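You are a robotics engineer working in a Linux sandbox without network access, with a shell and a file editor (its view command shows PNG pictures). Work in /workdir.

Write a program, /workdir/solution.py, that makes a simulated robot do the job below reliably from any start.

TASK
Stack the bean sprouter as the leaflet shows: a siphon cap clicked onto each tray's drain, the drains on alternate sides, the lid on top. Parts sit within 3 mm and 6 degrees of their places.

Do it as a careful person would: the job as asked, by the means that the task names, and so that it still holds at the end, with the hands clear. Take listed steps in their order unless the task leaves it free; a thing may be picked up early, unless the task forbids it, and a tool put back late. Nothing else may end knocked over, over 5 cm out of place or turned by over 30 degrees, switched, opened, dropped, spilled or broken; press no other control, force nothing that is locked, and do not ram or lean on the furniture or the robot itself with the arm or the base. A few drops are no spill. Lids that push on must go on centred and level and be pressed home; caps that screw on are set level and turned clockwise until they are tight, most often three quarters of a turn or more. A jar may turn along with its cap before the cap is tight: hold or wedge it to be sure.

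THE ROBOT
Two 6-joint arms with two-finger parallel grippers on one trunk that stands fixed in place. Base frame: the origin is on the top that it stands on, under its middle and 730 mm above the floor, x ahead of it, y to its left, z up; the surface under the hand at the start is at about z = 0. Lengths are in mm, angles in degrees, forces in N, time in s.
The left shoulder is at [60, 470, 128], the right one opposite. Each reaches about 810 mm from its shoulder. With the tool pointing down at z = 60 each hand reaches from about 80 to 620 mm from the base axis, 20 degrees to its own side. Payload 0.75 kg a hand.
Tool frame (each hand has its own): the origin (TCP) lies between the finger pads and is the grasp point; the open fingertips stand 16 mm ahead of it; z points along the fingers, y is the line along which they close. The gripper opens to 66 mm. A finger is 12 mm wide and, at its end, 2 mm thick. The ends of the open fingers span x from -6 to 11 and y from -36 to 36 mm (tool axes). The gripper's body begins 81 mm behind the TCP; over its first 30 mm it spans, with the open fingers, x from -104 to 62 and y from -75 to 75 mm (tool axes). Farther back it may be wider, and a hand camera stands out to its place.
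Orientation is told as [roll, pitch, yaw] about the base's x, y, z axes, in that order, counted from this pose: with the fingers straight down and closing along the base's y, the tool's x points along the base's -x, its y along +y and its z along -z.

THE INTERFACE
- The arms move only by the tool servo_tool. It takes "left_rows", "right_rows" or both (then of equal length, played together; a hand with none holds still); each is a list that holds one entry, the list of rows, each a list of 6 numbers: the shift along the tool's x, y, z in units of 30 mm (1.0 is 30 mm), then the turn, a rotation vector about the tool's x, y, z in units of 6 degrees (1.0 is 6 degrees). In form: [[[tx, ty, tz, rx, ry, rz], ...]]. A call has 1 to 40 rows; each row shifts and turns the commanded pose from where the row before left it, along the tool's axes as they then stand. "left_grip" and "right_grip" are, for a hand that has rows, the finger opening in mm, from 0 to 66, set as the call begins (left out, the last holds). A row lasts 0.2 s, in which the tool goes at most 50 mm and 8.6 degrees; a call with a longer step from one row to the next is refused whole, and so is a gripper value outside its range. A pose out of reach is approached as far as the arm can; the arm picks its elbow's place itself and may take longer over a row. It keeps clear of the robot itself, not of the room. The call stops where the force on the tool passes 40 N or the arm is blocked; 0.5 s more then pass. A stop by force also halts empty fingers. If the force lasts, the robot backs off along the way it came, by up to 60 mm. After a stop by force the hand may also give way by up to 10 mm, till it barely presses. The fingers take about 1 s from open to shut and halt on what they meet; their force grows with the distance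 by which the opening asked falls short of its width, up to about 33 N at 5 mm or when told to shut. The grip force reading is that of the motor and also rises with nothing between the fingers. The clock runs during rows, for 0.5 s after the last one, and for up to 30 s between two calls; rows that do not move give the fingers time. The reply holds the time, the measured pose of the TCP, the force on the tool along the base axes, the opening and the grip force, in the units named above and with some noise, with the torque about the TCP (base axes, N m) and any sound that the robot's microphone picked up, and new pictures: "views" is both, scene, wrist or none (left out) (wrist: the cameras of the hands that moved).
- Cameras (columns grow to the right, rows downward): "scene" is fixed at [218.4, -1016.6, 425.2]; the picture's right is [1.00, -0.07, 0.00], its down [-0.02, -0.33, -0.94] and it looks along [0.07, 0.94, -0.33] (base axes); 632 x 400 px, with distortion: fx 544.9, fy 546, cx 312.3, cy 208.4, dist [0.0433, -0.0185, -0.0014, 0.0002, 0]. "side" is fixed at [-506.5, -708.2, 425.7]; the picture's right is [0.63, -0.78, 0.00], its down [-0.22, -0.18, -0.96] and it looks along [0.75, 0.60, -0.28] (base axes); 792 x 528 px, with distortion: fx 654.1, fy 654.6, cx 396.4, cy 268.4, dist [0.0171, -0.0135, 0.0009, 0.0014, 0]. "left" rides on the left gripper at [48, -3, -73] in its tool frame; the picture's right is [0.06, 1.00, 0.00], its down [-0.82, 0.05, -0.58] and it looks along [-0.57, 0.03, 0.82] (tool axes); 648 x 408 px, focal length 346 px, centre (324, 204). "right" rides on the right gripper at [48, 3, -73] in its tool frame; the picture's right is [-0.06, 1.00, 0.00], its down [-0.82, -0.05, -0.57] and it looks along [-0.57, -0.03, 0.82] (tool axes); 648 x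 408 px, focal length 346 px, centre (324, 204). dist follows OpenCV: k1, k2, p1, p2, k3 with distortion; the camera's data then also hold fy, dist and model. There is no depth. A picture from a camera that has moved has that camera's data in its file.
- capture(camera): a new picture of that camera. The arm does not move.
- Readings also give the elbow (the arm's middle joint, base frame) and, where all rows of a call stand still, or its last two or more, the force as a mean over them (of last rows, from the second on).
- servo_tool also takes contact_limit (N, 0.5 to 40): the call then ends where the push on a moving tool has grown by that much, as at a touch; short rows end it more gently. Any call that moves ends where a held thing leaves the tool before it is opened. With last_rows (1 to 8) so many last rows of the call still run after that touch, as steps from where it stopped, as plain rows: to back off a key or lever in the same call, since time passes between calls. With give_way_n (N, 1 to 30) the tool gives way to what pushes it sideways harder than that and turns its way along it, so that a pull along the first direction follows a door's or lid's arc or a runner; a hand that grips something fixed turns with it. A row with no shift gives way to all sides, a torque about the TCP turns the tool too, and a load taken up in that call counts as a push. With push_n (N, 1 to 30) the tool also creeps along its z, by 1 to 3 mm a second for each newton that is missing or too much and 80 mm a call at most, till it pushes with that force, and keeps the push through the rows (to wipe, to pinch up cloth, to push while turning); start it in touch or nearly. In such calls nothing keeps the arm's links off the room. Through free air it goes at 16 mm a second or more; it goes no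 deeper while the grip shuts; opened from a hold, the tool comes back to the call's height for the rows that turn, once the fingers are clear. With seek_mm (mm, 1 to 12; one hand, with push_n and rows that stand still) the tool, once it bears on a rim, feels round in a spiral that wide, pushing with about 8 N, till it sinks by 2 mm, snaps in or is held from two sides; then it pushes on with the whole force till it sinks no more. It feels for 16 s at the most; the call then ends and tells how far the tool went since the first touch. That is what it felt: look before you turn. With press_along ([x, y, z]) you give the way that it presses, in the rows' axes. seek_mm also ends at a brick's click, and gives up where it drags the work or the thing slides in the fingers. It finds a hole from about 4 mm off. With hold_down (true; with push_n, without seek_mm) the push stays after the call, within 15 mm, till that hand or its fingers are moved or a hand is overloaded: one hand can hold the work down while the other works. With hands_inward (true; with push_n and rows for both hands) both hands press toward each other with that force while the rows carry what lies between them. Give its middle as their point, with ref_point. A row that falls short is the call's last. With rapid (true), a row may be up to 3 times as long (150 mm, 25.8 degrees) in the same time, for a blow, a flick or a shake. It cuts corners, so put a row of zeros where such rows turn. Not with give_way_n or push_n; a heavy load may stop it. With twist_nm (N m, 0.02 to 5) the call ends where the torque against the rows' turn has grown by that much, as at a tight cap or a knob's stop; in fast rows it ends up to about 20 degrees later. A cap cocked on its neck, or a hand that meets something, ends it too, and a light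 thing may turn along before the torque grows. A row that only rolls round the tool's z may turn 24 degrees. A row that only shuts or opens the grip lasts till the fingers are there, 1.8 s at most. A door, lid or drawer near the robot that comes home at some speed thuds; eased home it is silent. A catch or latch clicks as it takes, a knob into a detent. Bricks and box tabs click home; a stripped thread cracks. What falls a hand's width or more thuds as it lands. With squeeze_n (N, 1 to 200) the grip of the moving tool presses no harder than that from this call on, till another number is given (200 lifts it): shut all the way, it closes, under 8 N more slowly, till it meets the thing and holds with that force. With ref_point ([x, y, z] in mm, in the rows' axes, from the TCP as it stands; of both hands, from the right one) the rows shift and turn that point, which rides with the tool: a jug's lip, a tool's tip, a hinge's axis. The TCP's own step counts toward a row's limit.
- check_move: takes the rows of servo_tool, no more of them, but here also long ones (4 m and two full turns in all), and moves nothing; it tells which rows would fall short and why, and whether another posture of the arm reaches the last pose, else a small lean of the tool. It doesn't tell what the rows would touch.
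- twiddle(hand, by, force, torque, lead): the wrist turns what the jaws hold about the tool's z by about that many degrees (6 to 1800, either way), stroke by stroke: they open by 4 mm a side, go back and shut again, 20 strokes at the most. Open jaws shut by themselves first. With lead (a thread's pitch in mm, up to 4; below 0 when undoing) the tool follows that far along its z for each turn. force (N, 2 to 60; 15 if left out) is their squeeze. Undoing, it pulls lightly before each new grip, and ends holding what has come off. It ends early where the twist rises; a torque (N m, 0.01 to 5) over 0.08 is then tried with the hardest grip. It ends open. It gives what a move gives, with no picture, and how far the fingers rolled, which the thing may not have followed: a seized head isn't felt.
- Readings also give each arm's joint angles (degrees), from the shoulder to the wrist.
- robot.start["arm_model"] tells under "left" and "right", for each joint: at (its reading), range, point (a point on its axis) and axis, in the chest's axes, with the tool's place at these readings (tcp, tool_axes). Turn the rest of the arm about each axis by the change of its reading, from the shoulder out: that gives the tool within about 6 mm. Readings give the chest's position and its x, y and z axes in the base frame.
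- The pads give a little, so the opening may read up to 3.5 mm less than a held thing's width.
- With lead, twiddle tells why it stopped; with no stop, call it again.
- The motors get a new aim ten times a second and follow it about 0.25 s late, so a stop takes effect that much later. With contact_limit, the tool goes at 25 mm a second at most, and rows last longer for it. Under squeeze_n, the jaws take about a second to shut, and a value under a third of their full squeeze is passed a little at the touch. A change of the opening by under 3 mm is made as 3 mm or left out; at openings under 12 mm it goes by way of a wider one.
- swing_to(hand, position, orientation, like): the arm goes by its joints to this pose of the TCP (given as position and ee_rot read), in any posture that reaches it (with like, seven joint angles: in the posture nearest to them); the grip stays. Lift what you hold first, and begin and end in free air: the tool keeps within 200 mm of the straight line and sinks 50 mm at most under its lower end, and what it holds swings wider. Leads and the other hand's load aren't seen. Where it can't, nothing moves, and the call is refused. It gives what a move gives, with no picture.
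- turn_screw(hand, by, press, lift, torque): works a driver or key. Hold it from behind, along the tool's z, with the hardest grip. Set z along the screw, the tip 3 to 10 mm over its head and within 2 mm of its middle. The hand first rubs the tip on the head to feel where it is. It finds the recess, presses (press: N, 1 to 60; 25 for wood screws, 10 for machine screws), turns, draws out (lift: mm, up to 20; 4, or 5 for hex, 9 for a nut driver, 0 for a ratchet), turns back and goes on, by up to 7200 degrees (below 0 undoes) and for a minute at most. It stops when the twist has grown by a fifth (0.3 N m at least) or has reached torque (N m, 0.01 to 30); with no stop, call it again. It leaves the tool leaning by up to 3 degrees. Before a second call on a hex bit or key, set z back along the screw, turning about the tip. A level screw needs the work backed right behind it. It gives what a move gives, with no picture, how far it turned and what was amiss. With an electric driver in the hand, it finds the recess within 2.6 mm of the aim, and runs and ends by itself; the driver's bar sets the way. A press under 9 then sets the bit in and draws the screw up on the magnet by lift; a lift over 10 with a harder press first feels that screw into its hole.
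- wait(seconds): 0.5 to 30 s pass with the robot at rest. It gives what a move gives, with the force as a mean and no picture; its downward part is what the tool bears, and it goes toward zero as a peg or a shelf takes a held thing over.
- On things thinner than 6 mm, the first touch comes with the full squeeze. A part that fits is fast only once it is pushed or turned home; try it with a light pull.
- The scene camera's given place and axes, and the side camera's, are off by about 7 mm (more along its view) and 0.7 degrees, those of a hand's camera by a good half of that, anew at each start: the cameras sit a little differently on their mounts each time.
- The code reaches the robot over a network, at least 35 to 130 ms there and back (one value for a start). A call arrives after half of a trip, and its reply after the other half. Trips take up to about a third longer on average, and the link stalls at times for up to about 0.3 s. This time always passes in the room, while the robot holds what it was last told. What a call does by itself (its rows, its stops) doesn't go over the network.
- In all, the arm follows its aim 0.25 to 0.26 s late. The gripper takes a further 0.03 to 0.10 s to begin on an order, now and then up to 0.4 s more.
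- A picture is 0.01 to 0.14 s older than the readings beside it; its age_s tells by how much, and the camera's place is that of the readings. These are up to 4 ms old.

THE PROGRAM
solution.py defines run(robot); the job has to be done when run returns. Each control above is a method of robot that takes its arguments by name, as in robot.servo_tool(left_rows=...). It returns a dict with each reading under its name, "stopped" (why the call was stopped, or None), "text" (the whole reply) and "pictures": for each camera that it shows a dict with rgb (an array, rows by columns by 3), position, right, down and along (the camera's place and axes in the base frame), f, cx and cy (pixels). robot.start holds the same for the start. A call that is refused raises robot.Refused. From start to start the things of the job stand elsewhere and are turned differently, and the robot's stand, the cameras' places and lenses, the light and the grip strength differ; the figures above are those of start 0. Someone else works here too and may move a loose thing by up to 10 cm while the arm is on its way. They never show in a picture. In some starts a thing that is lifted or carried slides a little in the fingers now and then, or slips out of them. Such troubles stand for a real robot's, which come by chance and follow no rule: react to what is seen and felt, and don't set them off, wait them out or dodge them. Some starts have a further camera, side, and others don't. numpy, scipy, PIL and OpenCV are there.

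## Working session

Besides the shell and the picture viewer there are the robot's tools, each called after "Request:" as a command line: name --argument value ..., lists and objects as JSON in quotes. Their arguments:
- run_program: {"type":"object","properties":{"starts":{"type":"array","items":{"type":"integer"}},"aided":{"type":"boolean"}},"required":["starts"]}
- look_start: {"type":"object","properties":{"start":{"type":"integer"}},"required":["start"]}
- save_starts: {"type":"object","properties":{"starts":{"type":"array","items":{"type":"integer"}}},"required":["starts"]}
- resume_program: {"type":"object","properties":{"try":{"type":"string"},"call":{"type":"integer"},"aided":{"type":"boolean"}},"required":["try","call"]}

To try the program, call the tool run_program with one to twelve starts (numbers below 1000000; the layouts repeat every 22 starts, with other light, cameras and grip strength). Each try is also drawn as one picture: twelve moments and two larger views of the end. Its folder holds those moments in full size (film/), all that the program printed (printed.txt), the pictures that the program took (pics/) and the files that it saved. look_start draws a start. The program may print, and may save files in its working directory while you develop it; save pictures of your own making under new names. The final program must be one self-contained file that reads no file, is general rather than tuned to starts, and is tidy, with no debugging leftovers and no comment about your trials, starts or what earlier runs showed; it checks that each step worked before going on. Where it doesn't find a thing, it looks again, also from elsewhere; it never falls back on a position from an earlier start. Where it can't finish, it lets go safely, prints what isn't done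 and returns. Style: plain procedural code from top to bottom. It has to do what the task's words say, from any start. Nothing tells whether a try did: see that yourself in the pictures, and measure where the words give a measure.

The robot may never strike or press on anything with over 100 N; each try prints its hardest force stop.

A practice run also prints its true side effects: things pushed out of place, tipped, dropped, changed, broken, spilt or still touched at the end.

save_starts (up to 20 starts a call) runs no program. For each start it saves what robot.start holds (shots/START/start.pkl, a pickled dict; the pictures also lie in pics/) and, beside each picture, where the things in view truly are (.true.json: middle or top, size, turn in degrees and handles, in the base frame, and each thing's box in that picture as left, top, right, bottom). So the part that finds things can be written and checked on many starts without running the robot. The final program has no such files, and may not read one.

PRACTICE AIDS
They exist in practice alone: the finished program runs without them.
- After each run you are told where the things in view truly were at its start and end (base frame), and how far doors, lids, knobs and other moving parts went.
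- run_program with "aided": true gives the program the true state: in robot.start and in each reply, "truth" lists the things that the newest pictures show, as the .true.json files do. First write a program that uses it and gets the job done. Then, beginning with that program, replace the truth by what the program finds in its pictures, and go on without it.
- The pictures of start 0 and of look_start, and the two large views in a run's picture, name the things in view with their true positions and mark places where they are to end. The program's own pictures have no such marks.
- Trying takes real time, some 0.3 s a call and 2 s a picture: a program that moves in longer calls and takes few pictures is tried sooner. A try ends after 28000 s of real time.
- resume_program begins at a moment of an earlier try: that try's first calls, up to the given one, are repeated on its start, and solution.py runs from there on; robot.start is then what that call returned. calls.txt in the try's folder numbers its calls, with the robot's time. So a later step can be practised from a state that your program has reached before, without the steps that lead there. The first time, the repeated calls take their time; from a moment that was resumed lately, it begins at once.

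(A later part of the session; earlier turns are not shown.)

```bash
cd /workdir; ls; wc -l src/*.py tools/*.py
```

```text
pics
runs
shots
solution.py
src
start0
tmp
tools
   20 src/dev.py
  268 src/p1_arm.py
  150 src/p2_plan.py
  252 src/p3_vision.py
  131 src/p4_survey.py
   36 src/x_survey.py
   61 tools/b2.py
   25 tools/base0.py
   40 tools/base1.py
    8 tools/build.py
   26 tools/cal_extract.py
   53 tools/cal_fit.py
   35 tools/cal_geo.py
   35 tools/cal_geo2.py
   27 tools/data.py
   50 tools/edge_var.py
   14 tools/ev_survey.py
   61 tools/finger_fit.py
   18 tools/fric.py
   37 tools/glob_cal.py
   29 tools/kin0.py
   21 tools/kin1.py
    7 tools/layouts.py
   16 tools/mont.py
   44 tools/overlay.py
   31 tools/v0.py
   46 tools/v1.py
 1541 total
```

```bash
cd /workdir; cat src/p1_arm.py src/p2_plan.py
```

```text
"""Stacks the bean sprouter: three trays with their siphon caps on the dish, the lid on top.

Lengths are in mm and angles in degrees. Poses are 4 x 4 matrices in the base frame.
"""
import cv2
import numpy as np
from scipy.spatial.transform import Rotation

robot = None
HANDS = ('left', 'right')
OTHER = {'left': 'right', 'right': 'left'}
SIDE = {'left': -1, 'right': 1}
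UP = np.array([0., 0., 1.])


class GiveUp(Exception):
    """The job cannot go on."""


class Retry(Exception):
    """A step did not work and has to be begun anew."""


# ---------------------------------------------------------------- geometry

def turn(axis, angle):
    """Pose that turns about the x (0), y (1) or z (2) axis."""
    c, s = np.cos(np.radians(angle)), np.sin(np.radians(angle))
    i, j = (axis + 1) % 3, (axis + 2) % 3
    pose = np.eye(4)
    pose[i, i], pose[i, j], pose[j, i], pose[j, j] = c, -s, s, c
    return pose


def shift(x, y, z):
    pose = np.eye(4)
    pose[:3, 3] = x, y, z
    return pose


def inverse(pose):
    back = np.eye(4)
    back[:3, :3] = pose[:3, :3].T
    back[:3, 3] = -pose[:3, :3].T @ pose[:3, 3]
    return back


def carry(pose, points):
    return np.asarray(points, float) @ pose[:3, :3].T + pose[:3, 3]


def from_steps(steps):
    """Pose from a shift and a rotation vector."""
    pose = shift(*steps[:3])
    pose[:3, :3] = cv2.Rodrigues(np.radians(np.array(steps[3:], float)))[0]
    return pose


def to_steps(pose):
    return np.r_[pose[:3, 3], np.degrees(Rotation.from_matrix(pose[:3, :3]).as_rotvec())]


def from_axes(x, y, z, place):
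    pose = shift(*place)
    u, _, v = np.linalg.svd(np.column_stack([x, y, z]))
    pose[:3, :3] = u @ v
    return pose


def unit(vector):
    return vector / (np.linalg.norm(vector, axis=-1, keepdims=True) + 1e-9)


def wrap(angle):
    return (angle + 180) % 360 - 180


def heading(vector):
    return np.degrees(np.arctan2(vector[1], vector[0]))


def lean(pose):
    return np.degrees(np.arccos(np.clip(pose[2, 2], -1, 1)))


def level(pose, z):
    """The same pose, upright and at height z."""
    return shift(pose[0, 3], pose[1, 3], z) @ turn(2, heading(pose[:3, 0]))


# ---------------------------------------------------------------- the arms

DOWN = turn(1, 180)
FLANGE = shift(199.7, 0, 0) @ turn(1, -90) @ DOWN
JOINT_LOW = np.array([-150, -60, 24, -150, 14, -171])
JOINT_HIGH = np.array([150, 66, 165, 150, 122, 171])
FRICTION = np.array([.17, .55, .35, .17, .25, .15])
MOUNT = {hand: from_axes([-.0599 * s, .9982, 0], [-.8166, -.0489 * s, -.5752], [-.5741, -.0344 * s, .818],
                         [47.7, 2.9 * s, -73]) for hand, s in SIDE.items()}

reading = {}
arm = {hand: {'zero': np.zeros(6), 'sag': np.zeros(6), 'mount': MOUNT[hand], 'grip': 66, 'load': None}
       for hand in HANDS}


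def chain(hand, q):
    """Tool pose, and a point on and the axis of each joint."""
    waist = shift(60, -470 * SIDE[hand], 128) @ turn(2, q[0])
    elbow = waist @ turn(1, q[1]) @ shift(59.55, 0, 300) @ turn(1, q[2] - 90)
    wrist = elbow @ shift(300, 0, 0) @ turn(0, q[3]) @ turn(1, q[4])
    points = np.array([f[:3, 3] for f in (waist, waist, elbow, elbow, wrist, wrist)])
    axes = np.array([UP, waist[:3, 1], waist[:3, 1], elbow[:3, 0], wrist[:3, 1], wrist[:3, 0]])
    return wrist @ turn(0, q[5]) @ FLANGE, points, axes


def forward(hand, q):
    return chain(hand, q)[0]


def solve(hand, pose):
    """Joint angles for a tool pose; the arm is stretched if the pose is too far."""
    d = pose[:3, 3] - 199.7 * pose[:3, 2] - [60, -470 * SIDE[hand], 128]
    upper, crank, span = np.hypot(59.55, 300), np.arctan2(59.55, 300), np.linalg.norm(d)
    at_shoulder = np.arccos(np.clip((upper ** 2 + span ** 2 - 300 ** 2) / (2 * upper * span), -1, 1))
    at_elbow = np.arccos(np.clip((upper ** 2 + 300 ** 2 - span ** 2) / (600 * upper), -1, 1))
    q = np.degrees([np.arctan2(d[1], d[0]), np.arctan2(np.hypot(d[0], d[1]), d[2]) - at_shoulder - crank,
                    np.pi - at_elbow + crank])
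    m = (turn(2, q[0]) @ turn(1, q[1] + q[2] - 90))[:3, :3].T @ pose[:3, :3] @ FLANGE[:3, :3].T
    return np.r_[q, np.degrees([np.arctan2(m[1, 0], -m[2, 0]), np.arccos(np.clip(m[0, 0], -1, 1)),
                                np.arctan2(m[0, 1], m[0, 2])])]


def in_range(q):
    """Degrees left to the nearest joint limit."""
    return min((q - JOINT_LOW).min(), (JOINT_HIGH - q).min())


def gravity(hand, q):
    """Torque of the arm's weight on each joint, in N m."""
    pose, points, axes = chain(hand, q)
    shoulder, elbow, wrist = points[::2]
    places = np.array([shoulder + .68 * (elbow - shoulder), elbow + .35 * (wrist - elbow),
                       elbow + .84 * (wrist - elbow), wrist + 47 * pose[:3, 2],
                       wrist + 118 * pose[:3, 2] - 12 * pose[:3, 0]])
    borne = np.triu(np.tile([.79, .32, .41, .11, .6], (6, 1)), -1)
    lever = borne @ places - borne.sum(1)[:, None] * points
    return 9.81e-3 * (lever[:, 0] * axes[:, 1] - lever[:, 1] * axes[:, 0])


def bend(hand, q):
    """True joint angles less those that the motors read."""
    return arm[hand]['zero'] + arm[hand]['sag'] * gravity(hand, q)


def to_motors(hand, q):
    return q - bend(hand, q - bend(hand, q))


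def motors(hand):
    pose = shift(*reading[hand + '_position'])
    pose[:3, :3] = Rotation.from_euler('xyz', reading[hand + '_ee_rot'], degrees=True).as_matrix()
    return solve(hand, pose @ DOWN)


def joints(hand):
    q = motors(hand)
    return q + bend(hand, q)


def tool(hand):
    return forward(hand, joints(hand))


def opening(hand):
    return reading[hand + '_grip_width']


def lead(hand, q, sense):
    """How far the command has to be ahead of joints that move in the given sense."""
    load = gravity(hand, q)[1]
    ahead = FRICTION * sense + arm[hand]['bias']
    ahead[1] += .08 * abs(load) * sense[1] + .8 - .18 * load
    return ahead


def begin_arms():
    reading.update(robot.start)
    for hand in HANDS:
        arm[hand].update(bias=np.zeros(6), sense=np.zeros(6))
        q = motors(hand)
        arm[hand]['command'] = forward(hand, q + lead(hand, q, np.zeros(6)))


def send(hand, poses, grip=None, views='none', **options):
    """Commands a run of tool poses. Returns why the arm was stopped, or None."""
    state, rows = arm[hand], []
    for pose in poses:
        step = to_steps(inverse(state['command']) @ pose)
        count = int(max(np.linalg.norm(step[:3]) / 45, np.linalg.norm(step[3:]) / 8)) + 1
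        for left in range(count, 0, -1):
            step = to_steps(inverse(state['command']) @ pose) / left
            rows.append([float(v) for v in step / [30, 30, 30, 6, 6, 6]])
            state['command'] = state['command'] @ from_steps(step)
    if grip is not None:
        state['grip'] = options[hand + '_grip'] = float(grip)
    for first in range(0, len(rows), 40):
        options.update({hand + '_rows': [rows[first:first + 40]], 'views': views if first + 40 >= len(rows) else 'none'})
        reading.update(robot.servo_tool(**options))
        if reading['stopped']:
            state.update(command=forward(hand, motors(hand)), bias=np.zeros(6))
            break
    return reading['stopped']


def follow(hand, path, speed=30., **options):
    """Moves through true joint positions, easing in and out; speed is in mm a row."""
    state = arm[hand]
    path = np.array([motors(hand)] + [to_motors(hand, q) for q in path])
    places = np.array([forward(hand, q)[:3, 3] for q in path])
    length = np.maximum(np.linalg.norm(np.diff(places, axis=0), axis=1), 4.5 * np.abs(np.diff(path, axis=0)).max(1))
    length = np.r_[0, np.cumsum(length + 1e-6)]
    share = np.linspace(0, 1, int(1.4 * length[-1] / speed) + 2)[1:]
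    poses, last = [], path[0]
    for at in length[-1] * (share - .12 * np.sin(2 * np.pi * share)):
        q = np.array([np.interp(at, length, column) for column in path.T])
        moves = np.abs(q - last) > .15
        state['sense'] = np.where(moves, np.sign(q - last), state['sense'])
        last = np.where(moves, q, last)
        poses.append(forward(hand, q + lead(hand, q, state['sense'])))
    return send(hand, poses + poses[-1:], **options)


def line(hand, start, end, step=12.):
    """Joint positions along a straight line between two tool poses."""
    rotation = to_steps(inverse(start) @ end)[3:]
    way = end[:3, 3] - start[:3, 3]
    count = int(max(np.linalg.norm(way) / step, np.linalg.norm(rotation) / 6)) + 1
    return [solve(hand, shift(*(way * share)) @ start @ from_steps(np.r_[0, 0, 0, rotation * share]))
            for share in np.linspace(0, 1, count + 1)[1:]]


def learn_lead(hand):
    """Takes note of how far the arm trails its command. The tool has to be in free air."""
    state, q = arm[hand], motors(hand)
    state['bias'] += solve(hand, state['command']) - q - lead(hand, q, state['sense'])


def settle(hand, pose, within=.6, rounds=10):
    """Works the friction's lag off, in free air, until the tool is at the pose."""
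    state, goal = arm[hand], to_motors(hand, solve(hand, pose))
    for _ in range(rounds):
        miss = to_steps(inverse(pose) @ tool(hand))
        if np.linalg.norm(miss[:3]) < within and np.linalg.norm(miss[3:]) < within / 2:
            break
        error = goal - motors(hand)
        active = np.abs(error) > [.08, .1, .1, .2, .2, .3]
        sense = np.where(active, np.sign(error), state['sense'])
        slack = lead(hand, goal, sense) - lead(hand, goal, state['sense'])
        command = solve(hand, state['command']) + error * [.7, 1, .9, .6, .6, .7] + slack * [.3, .85, .6, .2, .3, .2]
        state['sense'] = sense
        if send(hand, [forward(hand, command)] * 2):
            return reading['stopped']
    learn_lead(hand)
    return None


def set_grip(hand, width, **options):
    return send(hand, [arm[hand]['command']] * 5, grip=width, **options)


# ---------------------------------------------------------------- the things and the room

TRAYS = ('green', 'yellow', 'orange')
TOP = {'dish': 45., 'green': 46., 'yellow': 46., 'orange': 46., 'lid': 10.}
FOOT = 6.
FLOOR = 8.
DRAIN = np.array([45., 0., 25.])
CAP_RADIUS, CAP_LENGTH = 9., 23.

where = {}


def box_points(low, high, spacing):
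    """Points on the surface of a box."""
    ticks = [np.linspace(a, b, int((b - a) / spacing) + 2) for a, b in zip(low, high)]
    grid = np.stack(np.meshgrid(*ticks), -1).reshape(-1, 3)
    return grid[((grid == low) | (grid == high)).any(1)]


def solids(name):
    """A thing's boxes in its own frame, as (low corner, high corner, rounding)."""
    if name.startswith('cap'):
        return [((0, 0, -4), (0, 0, 4), 10)]
    if name == 'lid':
        return [((-75, -55, 0), (75, 55, 10), 0), ((-25, -8, 10), (25, 8, 30), 0)]
    if name == 'rack':
        return [((-70, -20, 0), (70, 20, 10), 0), ((-48, -3, 10), (48, 3, 17), 0)]
    if name == 'leaflet':
        return [((-210, -96.5 + .73 * z, z), (210, 96.5, z + 15), 0) for z in range(0, 265, 15)]
    top = TOP[name]
    return [((-75, -55, 0), (75, 55, FLOOR), 0), ((-75, -55, 0), (-72, 55, top), 0), ((72, -55, 0), (75, 55, top), 0),
            ((-75, -55, 0), (75, -52, top), 0), ((-75, 52, 0), (75, 55, top), 0)]


HAND_BODY = [((-30, -62, -111), (25, 62, -81), 0), ((-32, -30, -200), (27, 30, -111), 0),
             ((-104, -24, -145), (-30, 24, -96), 0), ((36, -14, -100), (62, 14, -72), 0)]
BODY_POINTS = np.vstack([box_points(low, high, 24) for low, high, _ in HAND_BODY])


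def hand_points(width):
    """Points on the fingers and on the gripper's body, in the tool frame."""
    z = np.r_[np.arange(16, -40, -5.), -50, -60, -70, -81]
    back, front = np.maximum(-1.4 + .365 * (z - 16), -28), np.minimum(8.3 - .205 * (z - 16), 22)
    fingers = [np.column_stack([x, side * (width / 2 + y), z]) for side in (-1, 1) for x in (back, front)
               for y in (0 * z, 2.1 - .425 * (z - 16))]
    return np.vstack(fingers + [BODY_POINTS])


def rod(start, end, radius):
    along = unit(end - start)
    across = unit(np.cross(along, [.6, .8, .01]))
    pose = from_axes(along, across, np.cross(along, across), start)
    return pose, (0, 0, 0), (np.linalg.norm(end - start), 0, 0), radius


def obstacles(hand, without=(), placed=None):
    """All that this hand has to keep clear of, but for the table."""
    here = np.eye(4)
    boxes = [(here, (0, 0, 0), (0, 0, 20), 48), (here, (-30, 0, 0), (0, 0, 700), 25),
             (here, (-900, 590, 0), (900, 900, 900), 0)]
    for y in (-470, 470):
        boxes += [(shift(60, y, 0) @ turn(2, a), (-92, -53, 0), (92, 53, 20), 0) for a in (0, 60, 120)]
        boxes.append((here, (60, y, 0), (60, y, 90), 72))
    other = OTHER[hand]
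    pose, points, _ = chain(other, joints(other))
    boxes += [(pose, *solid) for solid in HAND_BODY + [((-28, -70, -81), (22, 70, 16), 0)]]
    boxes += [rod(points[0], points[2], 65), rod(points[2], points[4], 45)]
    if 'leaflet' not in where:
        boxes += [(here, (390 + .73 * z, -330, z), (700, 330, z + 15), 0) for z in range(0, 265, 15)]
    for name, pose in {**where, **(placed or {})}.items():
        if name not in without and name != arm[hand]['load']:
            boxes += [(pose, *solid) for solid in solids(name)]
    poses, low, high, rounding = (np.array(column, float) for column in zip(*boxes))
    middle = np.einsum('bij,bj->bi', poses[:, :3, :3], (low + high) / 2) + poses[:, :3, 3]
    return poses[:, :3, :3], middle, (high - low) / 2, rounding


def distances(points, boxes):
    """Distance from each point to the nearest box."""
    axes, middle, half, rounding = boxes
    beyond = np.abs((points[None] - middle[:, None]) @ axes) - half[:, None]
    outside = np.sqrt((np.maximum(beyond, 0) ** 2).sum(2))
    return (outside + np.minimum(beyond.max(2), 0) - rounding[:, None]).min(0)


def load_points(hand):
    name = arm[hand]['load']
    if name is None:
        return np.zeros((0, 3))
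    points = [box_points(np.subtract(low, r), np.add(high, r), 22) for low, high, r in solids(name)]
    return carry(arm[hand]['held'], np.vstack(points))


def clearance(hand, path, boxes, shape, table=True):
    """Least room that the arm and the points of its tool have along joint positions."""
    least = 99.
    for q in path:
        if in_range(q) < 0:
            return in_range(q) - 50
        pose, points, _ = chain(hand, q)
        outline = carry(pose, shape)
        forearm = points[2] + np.linspace(0, 1, 7)[:, None] * (points[4] - points[2])
        room = distances(np.vstack([forearm, outline]), boxes)
        room[:7] -= 35
        folded = distances(outline, (np.eye(3)[None], np.array([(points[0] + points[2]) / 2]),
                                     np.array([[0, 0, 60.]]), np.array([65.])))
        least = min(least, room.min(), folded.min(), outline[:, 2].min() if table else 99)
    return least


def between(start, end):
    count = int(np.abs(end - start).max() / 4) + 2
    return list(np.linspace(start, end, count)[1:])


def find_way(hand, goal):
    """Joint positions that lead to the goal pose, as low as there is room for; None if there are none."""
    boxes, shape = obstacles(hand), np.vstack([hand_points(max(arm[hand]['grip'], opening(hand))), load_points(hand)])
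    start, first, last = tool(hand), joints(hand), solve(hand, goal)
    need = min(16, clearance(hand, [first, last], boxes, shape) - 1.5)
    if clearance(hand, [last], boxes, shape) < 0:
        return None

    def raised(pose, z):
        path = line(hand, pose, shift(0, 0, max(0, z - pose[2, 3])) @ pose)
        return [solve(hand, pose)] + [q for q in path if in_range(q) > 0]

    for z in range(0, 330, 30):
        up, down = raised(start, z), raised(goal, z)[::-1]
        path = up[1:] + between(up[-1], down[0]) + down[1:]
        if clearance(hand, path, boxes, shape) >= need:
            return path
    chance = np.random.default_rng(0)
    for _ in range(60):
        z = chance.uniform(100, 260)
        up, down = raised(start, z), raised(goal, z)[::-1]
        via = (up[-1] + down[0]) / 2 + chance.normal(0, [25, 18, 18, 15, 15, 30]) + [0, -10, 0, 0, 0, 0]
        path = up[1:] + between(up[-1], via) + between(via, down[0]) + down[1:]
        if in_range(via) > 0 and clearance(hand, path, boxes, shape) >= need:
            return path
    return None


def view_pose(hand, target, bearing, slant, distance):
    """Tool pose from which the camera has the target just above the fingers; slant is counted from straight down."""
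    sight = turn(2, bearing) @ turn(1, -slant)
    camera = np.asarray(target, float) + distance * sight[:3, 2]
    return shift(*camera) @ sight @ turn(1, 20) @ DOWN @ shift(*-MOUNT[hand][:3, 3])
```

```bash
cd /workdir; cat src/p3_vision.py src/p4_survey.py
```

```text
# ---------------------------------------------------------------- pictures

TABLE_COLOUR = np.array([104., 127., 153.])
LUMA = np.array([.299, .587, .114], np.float32)
HUES = {'green': (75, 150, .25), 'yellow': (38, 68, .3), 'orange': (8, 36, .27), 'rack': (20, 45, .2),
        'cap': (-22, 8, .35)}


def view_of(hand, reply):
    """A hand camera's picture with the arm's posture at that moment."""
    picture = reply['pictures'][hand]
    camera = from_axes(picture['right'], picture['down'], picture['along'], picture['position'])
    return {'hand': hand, 'rgb': picture['rgb'], 'f': picture['f'], 'centre': np.array([picture['cx'], picture['cy']]),
            'q': solve(hand, camera @ inverse(MOUNT[hand])), 'width': opening(hand), 'masks': {}}


def tool_of(view):
    return forward(view['hand'], view['q'] + bend(view['hand'], view['q']))


def camera_of(view):
    return tool_of(view) @ arm[view['hand']]['mount']


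def project(view, points):
    return points[..., :2] / np.maximum(points[..., 2:], 1) * view['f'] + view['centre']


def pixels(image, places):
    """The image at these places; zero outside of it."""
    places = (np.atleast_3d(places.T).T - .5).astype(np.float32) if places.ndim == 2 else (places - .5).astype(np.float32)
    return cv2.remap(image, places[..., 0], places[..., 1], cv2.INTER_LINEAR)


def balance(views):
    """Channel gains that give the table, the commonest bluish colour, its usual tint."""
    colours = np.vstack([view['rgb'][::4, ::4].reshape(-1, 3) for view in views]).astype(np.float32)
    colours = colours[(colours.min(1) > 45) & (colours.max(1) < 245)]
    tint = np.log(colours[:, [0, 2]] / colours[:, 1:2])
    tint = tint[tint[:, 1] > tint[:, 0]]
    counts, reds, blues = np.histogram2d(*tint.T, bins=60, range=[[-.6, .3], [-.3, .6]])
    i, j = np.unravel_index(cv2.GaussianBlur(counts, (0, 0), 1.5).argmax(), counts.shape)
    red, blue = np.exp(np.median(tint[np.hypot(*(tint - [reds[i], blues[j]]).T) < .07], 0))
    return (TABLE_COLOUR / TABLE_COLOUR[1] / [red, 1, blue]).astype(np.float32)


def image_of(view):
    if 'image' not in view:
        view['image'] = view['rgb'] * arm[view['hand']]['gain']
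    return view['image']


def mask_of(view, kind):
    """1 where the picture has this kind's colour, else 0. Kind 'open' is all that the fingers leave in sight."""
    kind = 'white' if kind in ('dish', 'lid') else kind.rstrip('012')
    if kind in view['masks']:
        return view['masks'][kind]
    if kind == 'open':
        mask = np.zeros(view['rgb'].shape[:2], np.uint8)
        mask[3:-3, 3:-3] = 1
        points = carry(inverse(arm[view['hand']]['mount']), hand_points(view['width'])[:-len(BODY_POINTS)])
        for finger in np.split(points, 2):
            hull = cv2.convexHull(project(view, finger[finger[:, 2] > 8]).astype(np.int32))
            cv2.fillConvexPoly(mask, hull, 0)
            cv2.polylines(mask, [hull], True, 0, 9)
    else:
        smooth = cv2.GaussianBlur(image_of(view), (0, 0), .8)
        hue, saturation, value = cv2.split(cv2.cvtColor(smooth / 255, cv2.COLOR_RGB2HSV))
        blueness = np.log((smooth[..., 2] + 3) / (smooth[..., 0] + 3))
        if kind == 'table':
            mask = (blueness > .22) & (hue > 180) & (hue < 240)
        elif kind == 'white':
            mask = (blueness < .2) & (saturation < .3) & (value > .3) | (view['rgb'].min(2) > 240)
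        else:
            low, high, least = HUES[kind]
            mask = ((hue - low) % 360 < high - low) & (saturation > least) & (value > .1)
    view['masks'][kind] = mask.astype(np.float32)
    return view['masks'][kind]


def peak(strength, offsets):
    """Place and height of each row's highest inner maximum."""
    k = strength[:, 1:-1].argmax(1) + 1
    before, at, after = (strength[np.arange(len(k)), k + d] for d in (-1, 0, 1))
    fraction = np.clip(.5 * (before - after) / np.minimum(before - 2 * at + after, -1e-6), -1, 1)
    return offsets[k] + fraction * (offsets[1] - offsets[0]), at * (at >= before) * (at >= after)


def fall(profile):
    return profile[:, :-4] + profile[:, 1:-3] - profile[:, 3:-1] - profile[:, 4:]


def across(image, places, normals, offsets):
    return pixels(image, places[:, None] + normals[:, None] * offsets[:, None])


def fit_edges(view, pose, points, edges, normals, prior, spread, scale):
    """Pose in the camera's frame that lays model points on edges. Gives it, the misses and its information."""
    for _ in range(4):
        seen = carry(pose, points)
        miss = ((project(view, seen) - edges) * normals).sum(1)
        slope = np.column_stack([normals, -(normals * seen[:, :2]).sum(1) / seen[:, 2]]) * view['f'] / seen[:, 2:]
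        slope = slope @ pose[:3, :3]
        slope = np.column_stack([slope, np.radians(np.cross(points, slope))])
        weight = 1 / (1 + (miss / scale) ** 2) ** 2 / scale ** 2
        information = slope.T @ (slope * weight[:, None])
        pull = slope.T @ (weight * miss) + to_steps(inverse(prior) @ pose) / spread ** 2
        pose = pose @ from_steps(-np.linalg.solve(information + np.diag(1 / spread ** 2), pull))
    return pose, miss, information


def find_mount(views):
    """The camera's place on the gripper, from the edges of the open fingers."""
    view, points, tangents = views[0], [], []
    corners = np.array([(8.32, 0, 15.93), (-1.43, 0, 15.93), (-21.83, 5.68, -40), (15.68, 17.39, -20), (8.32, 2.14, 15.93)])
    for side in (-1, 1):
        placed = (corners + [0, np.mean([v['width'] for v in views]) / 2, 0]) * [1, side, 1]
        for a, b, count in ((0, 1, 10), (1, 2, 24), (3, 4, 20)):
            points.append(placed[a] + np.linspace(.12, .88, count)[:, None] * (placed[b] - placed[a]))
            tangents.append(np.tile(side * (placed[b] - placed[a]), (count, 1)))
    points, tangents = np.vstack(points), np.vstack(tangents)
    grey = cv2.GaussianBlur(np.mean([np.sqrt(v['rgb'].mean(2)) for v in views], 0).astype(np.float32), (0, 0), .7)
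    pose = prior = inverse(MOUNT[view['hand']])
    for reach in (45, 30, 15, 8, 4, 2, 2):
        places = project(view, carry(pose, points))
        along = unit(project(view, carry(pose, points + .01 * tangents)) - places)
        normals, offsets = along[:, ::-1] * [-1, 1], np.arange(-reach - 2, reach + 2.1, .5)
        profile = across(grey, places, normals, offsets)
        offset, strength = peak(-fall(profile) * (profile[:, :-4] > 1.5), offsets[2:-2])
        edges = places + normals * offset[:, None]
        good = (strength > 1.2) & (edges > 5).all(1) & (edges < 2 * view['centre'] - 5).all(1)
        pose, miss, _ = fit_edges(view, pose, points[good], edges[good], normals[good], prior,
                                  np.array([5, 5, 5, .4, .4, .4]), reach / 4)
    return inverse(pose), (np.abs(miss) < 1).sum() / len(points)


# ---------------------------------------------------------------- outlines of things

def ring(half_x, half_y, radius, z, count=4):
    angles = np.radians(np.linspace(0, 90, count) + 90 * np.arange(4)[:, None])
    corners = np.array([(1, 1), (-1, 1), (-1, -1), (1, -1)]) * [half_x - radius, half_y - radius]
    flat = (corners[:, None] + radius * np.stack([np.cos(angles), np.sin(angles)], -1)).reshape(-1, 2)
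    return np.column_stack([flat, np.full(len(flat), z)])


def shell(top, bottom):
    return np.vstack([ring(74.6, 54.6, 4.4, top), ring(75.2, 55.2, 5, top - .6), ring(75.2, 55.2, 5, bottom + .6),
                      ring(74.6, 54.6, 4.4, bottom), ring(71, 51, .5, 0, 2)])


OUTLINES = {name: shell(45.3, FOOT) for name in TRAYS}
OUTLINES.update(dish=shell(44.3, FOOT), lid=shell(10, FOOT))
OUTLINES['cap'] = np.vstack([ring(r, r, r, z, 7) for r, z in ((8.4, -11.5), (9, -10.9), (9, 10.5), (8, 11.5))])


def silhouette(view, pose, model, step):
    """Points along the model's silhouette: in its own frame, in the picture, and their outward normals."""
    seen = carry(pose, model)
    flat = project(view, seen)
    a = cv2.convexHull(flat.astype(np.float32), returnPoints=False)[:, 0]
    b = np.roll(a, -1)
    run = flat[b] - flat[a]
    length = np.r_[0, np.cumsum(np.linalg.norm(run, axis=1))]
    at = np.arange(0, length[-1], max(step, length[-1] / 600))
    k = np.searchsorted(length, at, side='right') - 1
    share = (at - length[k]) / (length[k + 1] - length[k])
    share = share * seen[a[k], 2] / (share * seen[a[k], 2] + (1 - share) * seen[b[k], 2])
    points = model[a[k]] + share[:, None] * (model[b[k]] - model[a[k]])
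    places, normals = project(view, carry(pose, points)), unit(run[k])[:, ::-1] * [1, -1]
    return points, places, normals * np.sign(((places - flat.mean(0)) * normals).sum(1))[:, None]


def edge_offsets(view, name, places, normals, reach):
    """Where the edge lies along each normal. Colour finds it; brightness, which is sharper, places it."""
    offsets = np.arange(-reach - 2, reach + 2.1, .5)
    profile = across(image_of(view), places, normals, offsets)
    light = 330 * (profile / 255) ** 2.2 @ LUMA
    offset, strength = peak(np.abs(fall(light)), offsets[2:-2])
    if name in ('dish', 'lid'):
        return offset, strength
    tint = profile - (profile @ LUMA)[..., None]
    tint = (tint * unit(tint[:, :3].mean(1) - tint[:, -3:].mean(1))[:, None]).sum(2)
    rough, contrast = peak(2 * fall(tint), offsets[2:-2])
    sharp = (strength > 30) & (np.abs(offset - rough) < 1.2)
    return np.where(sharp, offset, rough) + .25 * (name != 'yellow'), np.maximum(contrast, sharp * strength)


def fit_outline(view, name, guess, spread, reaches=(24, 12, 6)):
    """Fits a thing's silhouette, first to its colour's mask and then to the picture's edges."""
    model, mask, free = OUTLINES[name.rstrip('012')], mask_of(view, name), mask_of(view, 'open')
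    pose = prior = inverse(camera_of(view)) @ guess
    spread, step = np.array(spread, float), 1.5 if name.startswith('cap') else 3
    if carry(pose, model)[:, 2].min() < 5:
        return None
    for reach in reaches:
        points, places, normals = silhouette(view, pose, model, 2 * step)
        offsets = np.arange(-reach - 4, reach + 5.)
        sums = np.cumsum(across(mask, places, normals, offsets), 1)
        drop = 2 * sums[:, 4:-4] - sums[:, :-8] - sums[:, 8:]
        k = (drop - np.abs(offsets[4:-4]) / reach).argmax(1)
        edges = places + normals * (offsets[4:-4][k, None] + .5)
        good = (drop[np.arange(len(k)), k] > 2.8) & (pixels(free, edges)[0] > .9)
        if good.sum() < 12:
            return None
        pose, _, _ = fit_edges(view, pose, points[good], edges[good], normals[good], prior, spread, reach / 2.5)
    for reach in (3, 2, 2):
        points, places, normals = silhouette(view, pose, model, step)
        offset, strength = edge_offsets(view, name, places, normals, reach)
        edges = places + normals * offset[:, None]
        inside, outside = across(mask, edges, normals, np.array([-3., 3.])).T
        good = (strength > 16) & (inside > .5) & (outside < .5) & (pixels(free, edges)[0] > .9)
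        if good.sum() < 20:
            return None
        pose, miss, information = fit_edges(view, pose, points[good], edges[good], normals[good], prior, spread, reach / 2)
    hits, in_sight = (np.abs(miss) < 1).sum(), (pixels(free, places)[0] > .9).sum()
    return {'view': view, 'name': name, 'seen': pose, 'pose': camera_of(view) @ pose, 'information': information,
            'match': hits / max(in_sight, 1), 'whole': hits / len(points),
            'edges': edges[good], 'normals': normals[good], 'points': points[good], 'miss': miss}


# ---------------------------------------------------------------- the table from above

CELL = 4.
GRID = np.stack(np.meshgrid(np.arange(-40, 700, CELL), np.arange(-640, 600, CELL), [0.]), -1)[:, :, 0]


def from_above(view, kind, heights):
    """Map of the table: 1 where the view shows this colour at all of the heights, -1 where it does not, else 0."""
    back, ground = inverse(camera_of(view)), []
    signed = (2 * mask_of(view, kind) - 1) * mask_of(view, 'open')
    for z in heights:
        seen = carry(back, GRID + z * UP)
        ground.append(pixels(signed, project(view, seen)) * (seen[..., 2] > 20) * (seen[..., 2] < 560))
    return np.min(ground, 0)


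def best_box(evidence, half_x, half_y, border=16):
    """Pose and score of the rectangle that best fills the evidence and has none of it round about."""
    reach = int((np.hypot(half_x, half_y) + border) / CELL) + 1
    x, y = CELL * np.mgrid[-reach:reach + 1, -reach:reach + 1][::-1]
    best, place = -9, None
    for yaw in range(0, 180, 6):
        c, s = np.cos(np.radians(yaw)), np.sin(np.radians(yaw))
        beyond = np.maximum(np.abs(c * x + s * y) - half_x, np.abs(c * y - s * x) - half_y)
        inner, rim, outer = beyond < 0, (beyond < 0) & (beyond > -border), (beyond > 0) & (beyond < border)
        kernel = (inner / inner.sum() + rim / rim.sum() - outer / outer.sum()) / 3
        _, score, _, (column, row) = cv2.minMaxLoc(cv2.filter2D(evidence, -1, kernel, borderType=cv2.BORDER_CONSTANT))
        if score > best:
            best, place = score, shift(*GRID[row, column]) @ turn(2, yaw)
    return place, best


def map_of(views, kind, heights):
    maps = np.array([from_above(view, kind, heights) for view in views])
    return maps.sum(0) / (np.abs(maps).sum(0) + .5)


def in_picture(view, point, margin=0):
    seen = carry(inverse(camera_of(view)), point)
    place = project(view, seen)
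    return 20 < seen[2] < 520 and (place > margin).all() and (place < 2 * view['centre'] - margin).all()


def good_fits(views, name, guess, spread, reaches=(24, 12, 6)):
    fits = [fit_outline(view, name, guess, spread, reaches) for view in views if in_picture(view, guess[:3, 3], -40)]
    return [fit for fit in fits if fit and fit['match'] > .5 and fit['whole'] > .3]


def facing(pose, like):
    """A box's pose or the same turned half round, whichever is nearer to the other pose."""
    return pose if pose[:3, 0] @ like[:3, 0] > 0 else pose @ turn(2, 180)


# ---------------------------------------------------------------- calibration

SAG_USUAL = np.array([0, 0, -.3, .5, .5, 0])
SAG_SPREAD = np.array([.01, .3, .5, .7, .7, .01])


def calibrate(fits):
    """Finds the joints' zero errors and sag, and the places of the things on the table, that suit all fits."""
    names = sorted({fit['name'] for fit in fits})
    spread = np.r_[np.tile(np.r_[np.full(6, 2.), SAG_SPREAD], 2), np.full(3 * len(names), 1e3)]
    for tolerance in (300, 100, 30, 12, 12, 12, 12):
        normal = np.diag(1 / spread ** 2)
        pull = np.concatenate([np.r_[arm[hand]['zero'], arm[hand]['sag'] - SAG_USUAL] for hand in HANDS])
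        pull = np.r_[pull, np.zeros(3 * len(names))] / spread ** 2
        for fit in fits:
            hand, q = fit['view']['hand'], fit['view']['q']
            pose, points, axes = chain(hand, q + bend(hand, q))
            seen = pose @ arm[hand]['mount'] @ fit['seen']
            turned = seen[:3, :3]
            miss = to_steps(inverse(facing(where[fit['name']], seen)) @ seen)
            by_joint = np.hstack([np.radians(np.cross(axes, seen[:3, 3] - points)) @ turned, axes @ turned]).T
            slope = np.zeros((6, len(spread)))
            first, thing = 12 * HANDS.index(hand), 24 + 3 * names.index(fit['name'])
            slope[:, first:first + 12] = np.hstack([by_joint, by_joint * gravity(hand, q)])
            slope[:3, thing:thing + 2], slope[5, thing + 2] = -turned[:2].T, -1
            noise = np.linalg.inv(fit['information'] + np.eye(6) / 400) + .1 ** 2 * by_joint @ by_joint.T
            weight = np.linalg.inv(noise)
            fit['misfit'] = miss @ weight @ miss
            weight /= 1 + fit['misfit'] / tolerance
            normal += slope.T @ weight @ slope
            pull += slope.T @ weight @ miss
        step = -np.linalg.solve(normal, pull)
        for hand, change in zip(HANDS, step[:24].reshape(2, 2, 6)):
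            arm[hand].update(zero=arm[hand]['zero'] + change[0], sag=arm[hand]['sag'] + change[1])
        for name, (x, y, yaw) in zip(names, step[24:].reshape(-1, 3)):
            where[name] = shift(x, y, 0) @ where[name] @ turn(2, yaw)


def blank_out(evidence, pose, half_x, half_y):
    inside = (np.abs(carry(inverse(pose), GRID)[..., :2]) < [half_x, half_y]).all(2)
    return np.where(inside, -1, evidence).astype(np.float32)


def table_area(views):
    """Map with 1 on the table and 0 beside it."""
    bare = cv2.morphologyEx((map_of(views, 'table', (0,)) > .3).astype(np.uint8), cv2.MORPH_OPEN, np.ones((7, 7)))
    return cv2.fillConvexPoly(np.zeros(bare.shape, np.float32), cv2.convexHull(cv2.findNonZero(bare)), 1)


def find_box(views, name, area, spread):
    """Of the rectangles of a thing's colour on the table, the one that its outline suits best, and those fits."""
    evidence = np.where(area > 0, map_of(views, name, (FLOOR, TOP[name] - 1)), -.5).astype(np.float32)
    best, found = .5, (None, [])
    for _ in range(3):
        guess, _ = best_box(evidence, 75, 55)
        evidence = blank_out(evidence, guess, 75, 55)
        fits = good_fits(views, name, guess, spread, (45, 24, 12, 6) if spread[0] > 10 else (24, 12, 6))
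        fits = [fit for fit in fits if abs(fit['pose'][2, 3]) < 4 * spread[2] and lean(fit['pose']) < 4 * spread[3]]
        score = sum(fit['whole'] * fit['match'] ** 2 for fit in fits)
        if score > best:
            best, found = score, (guess, fits)
    return found


def sprout_side(views, name, pose):
    """How much more ragged the tray's floor is at its -x end, where the sprouts lie, than at its drain's end."""
    x, y = np.mgrid[22:58:4., -28:29:4.].reshape(2, -1)
    patch, votes = np.column_stack([x, y, np.full(len(x), 14.)]), []
    for view in views:
        camera = camera_of(view)
        eye, ends = carry(inverse(pose), camera[:3, 3]), []
        grey = np.log(image_of(view).mean(2) + 8)
        ragged = np.abs(cv2.GaussianBlur(grey, (0, 0), .9) - cv2.GaussianBlur(grey, (0, 0), 2.5))
        for points in (patch * [-1, 1, 1], patch):
            at_rim = points + (eye - points) * (TOP[name] - 14) / (eye[2] - 14)
            places = project(view, carry(inverse(camera) @ pose, points))
            seen = (np.abs(at_rim[:, :2]) < [68, 48]).all(1) & (pixels(mask_of(view, 'open'), places)[0] > .9)
            if seen.mean() > .3 and eye[2] > 60 and np.linalg.norm(eye) < 480:
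                ends.append(np.median(pixels(ragged, places)[0][seen]) + .003)
        if len(ends) == 2:
            votes.append(np.log(ends[0] / ends[1]))
    return float(np.sum(votes))


def make_sense_of(views):
    """Calibrates both arms on the pictures and notes where the big things are. Gives the names not found."""
    fits = []
    for names, spread in ((TRAYS, (20, 20, 15, 5, 5, 8)), (('dish', 'lid'), (8, 8, 4, 1.5, 1.5, 5))):
        area = table_area(views)
        for name in names:
            where[name], found = find_box(views, name, area, spread)
            fits += found
            if not found:
                del where[name]
        calibrate(fits)
    for _ in range(2):
        fits = [fit for name in TOP if name in where for fit in good_fits(views, name, where[name], (8, 8, 6, 2, 2, 4))]
        calibrate(fits)
    for name in TRAYS:
        if sprout_side(views, name, where[name]) < 0:
            where[name] = where[name] @ turn(2, 180)
    pose, score = best_box(-map_of(views, 'table', (0,)), 210, 96.5)
    where['leaflet'] = facing(pose, turn(2, heading(pose[:3, 3]) - 90))
    evidence = np.where(area > 0, map_of(views, 'rack', (9,)), -.5)
    for name in TOP:
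        evidence = blank_out(evidence, where[name], 80, 60) if name in where else evidence
    where['rack'], score2 = best_box(evidence, 70, 20)
    return fits,score,score2
```

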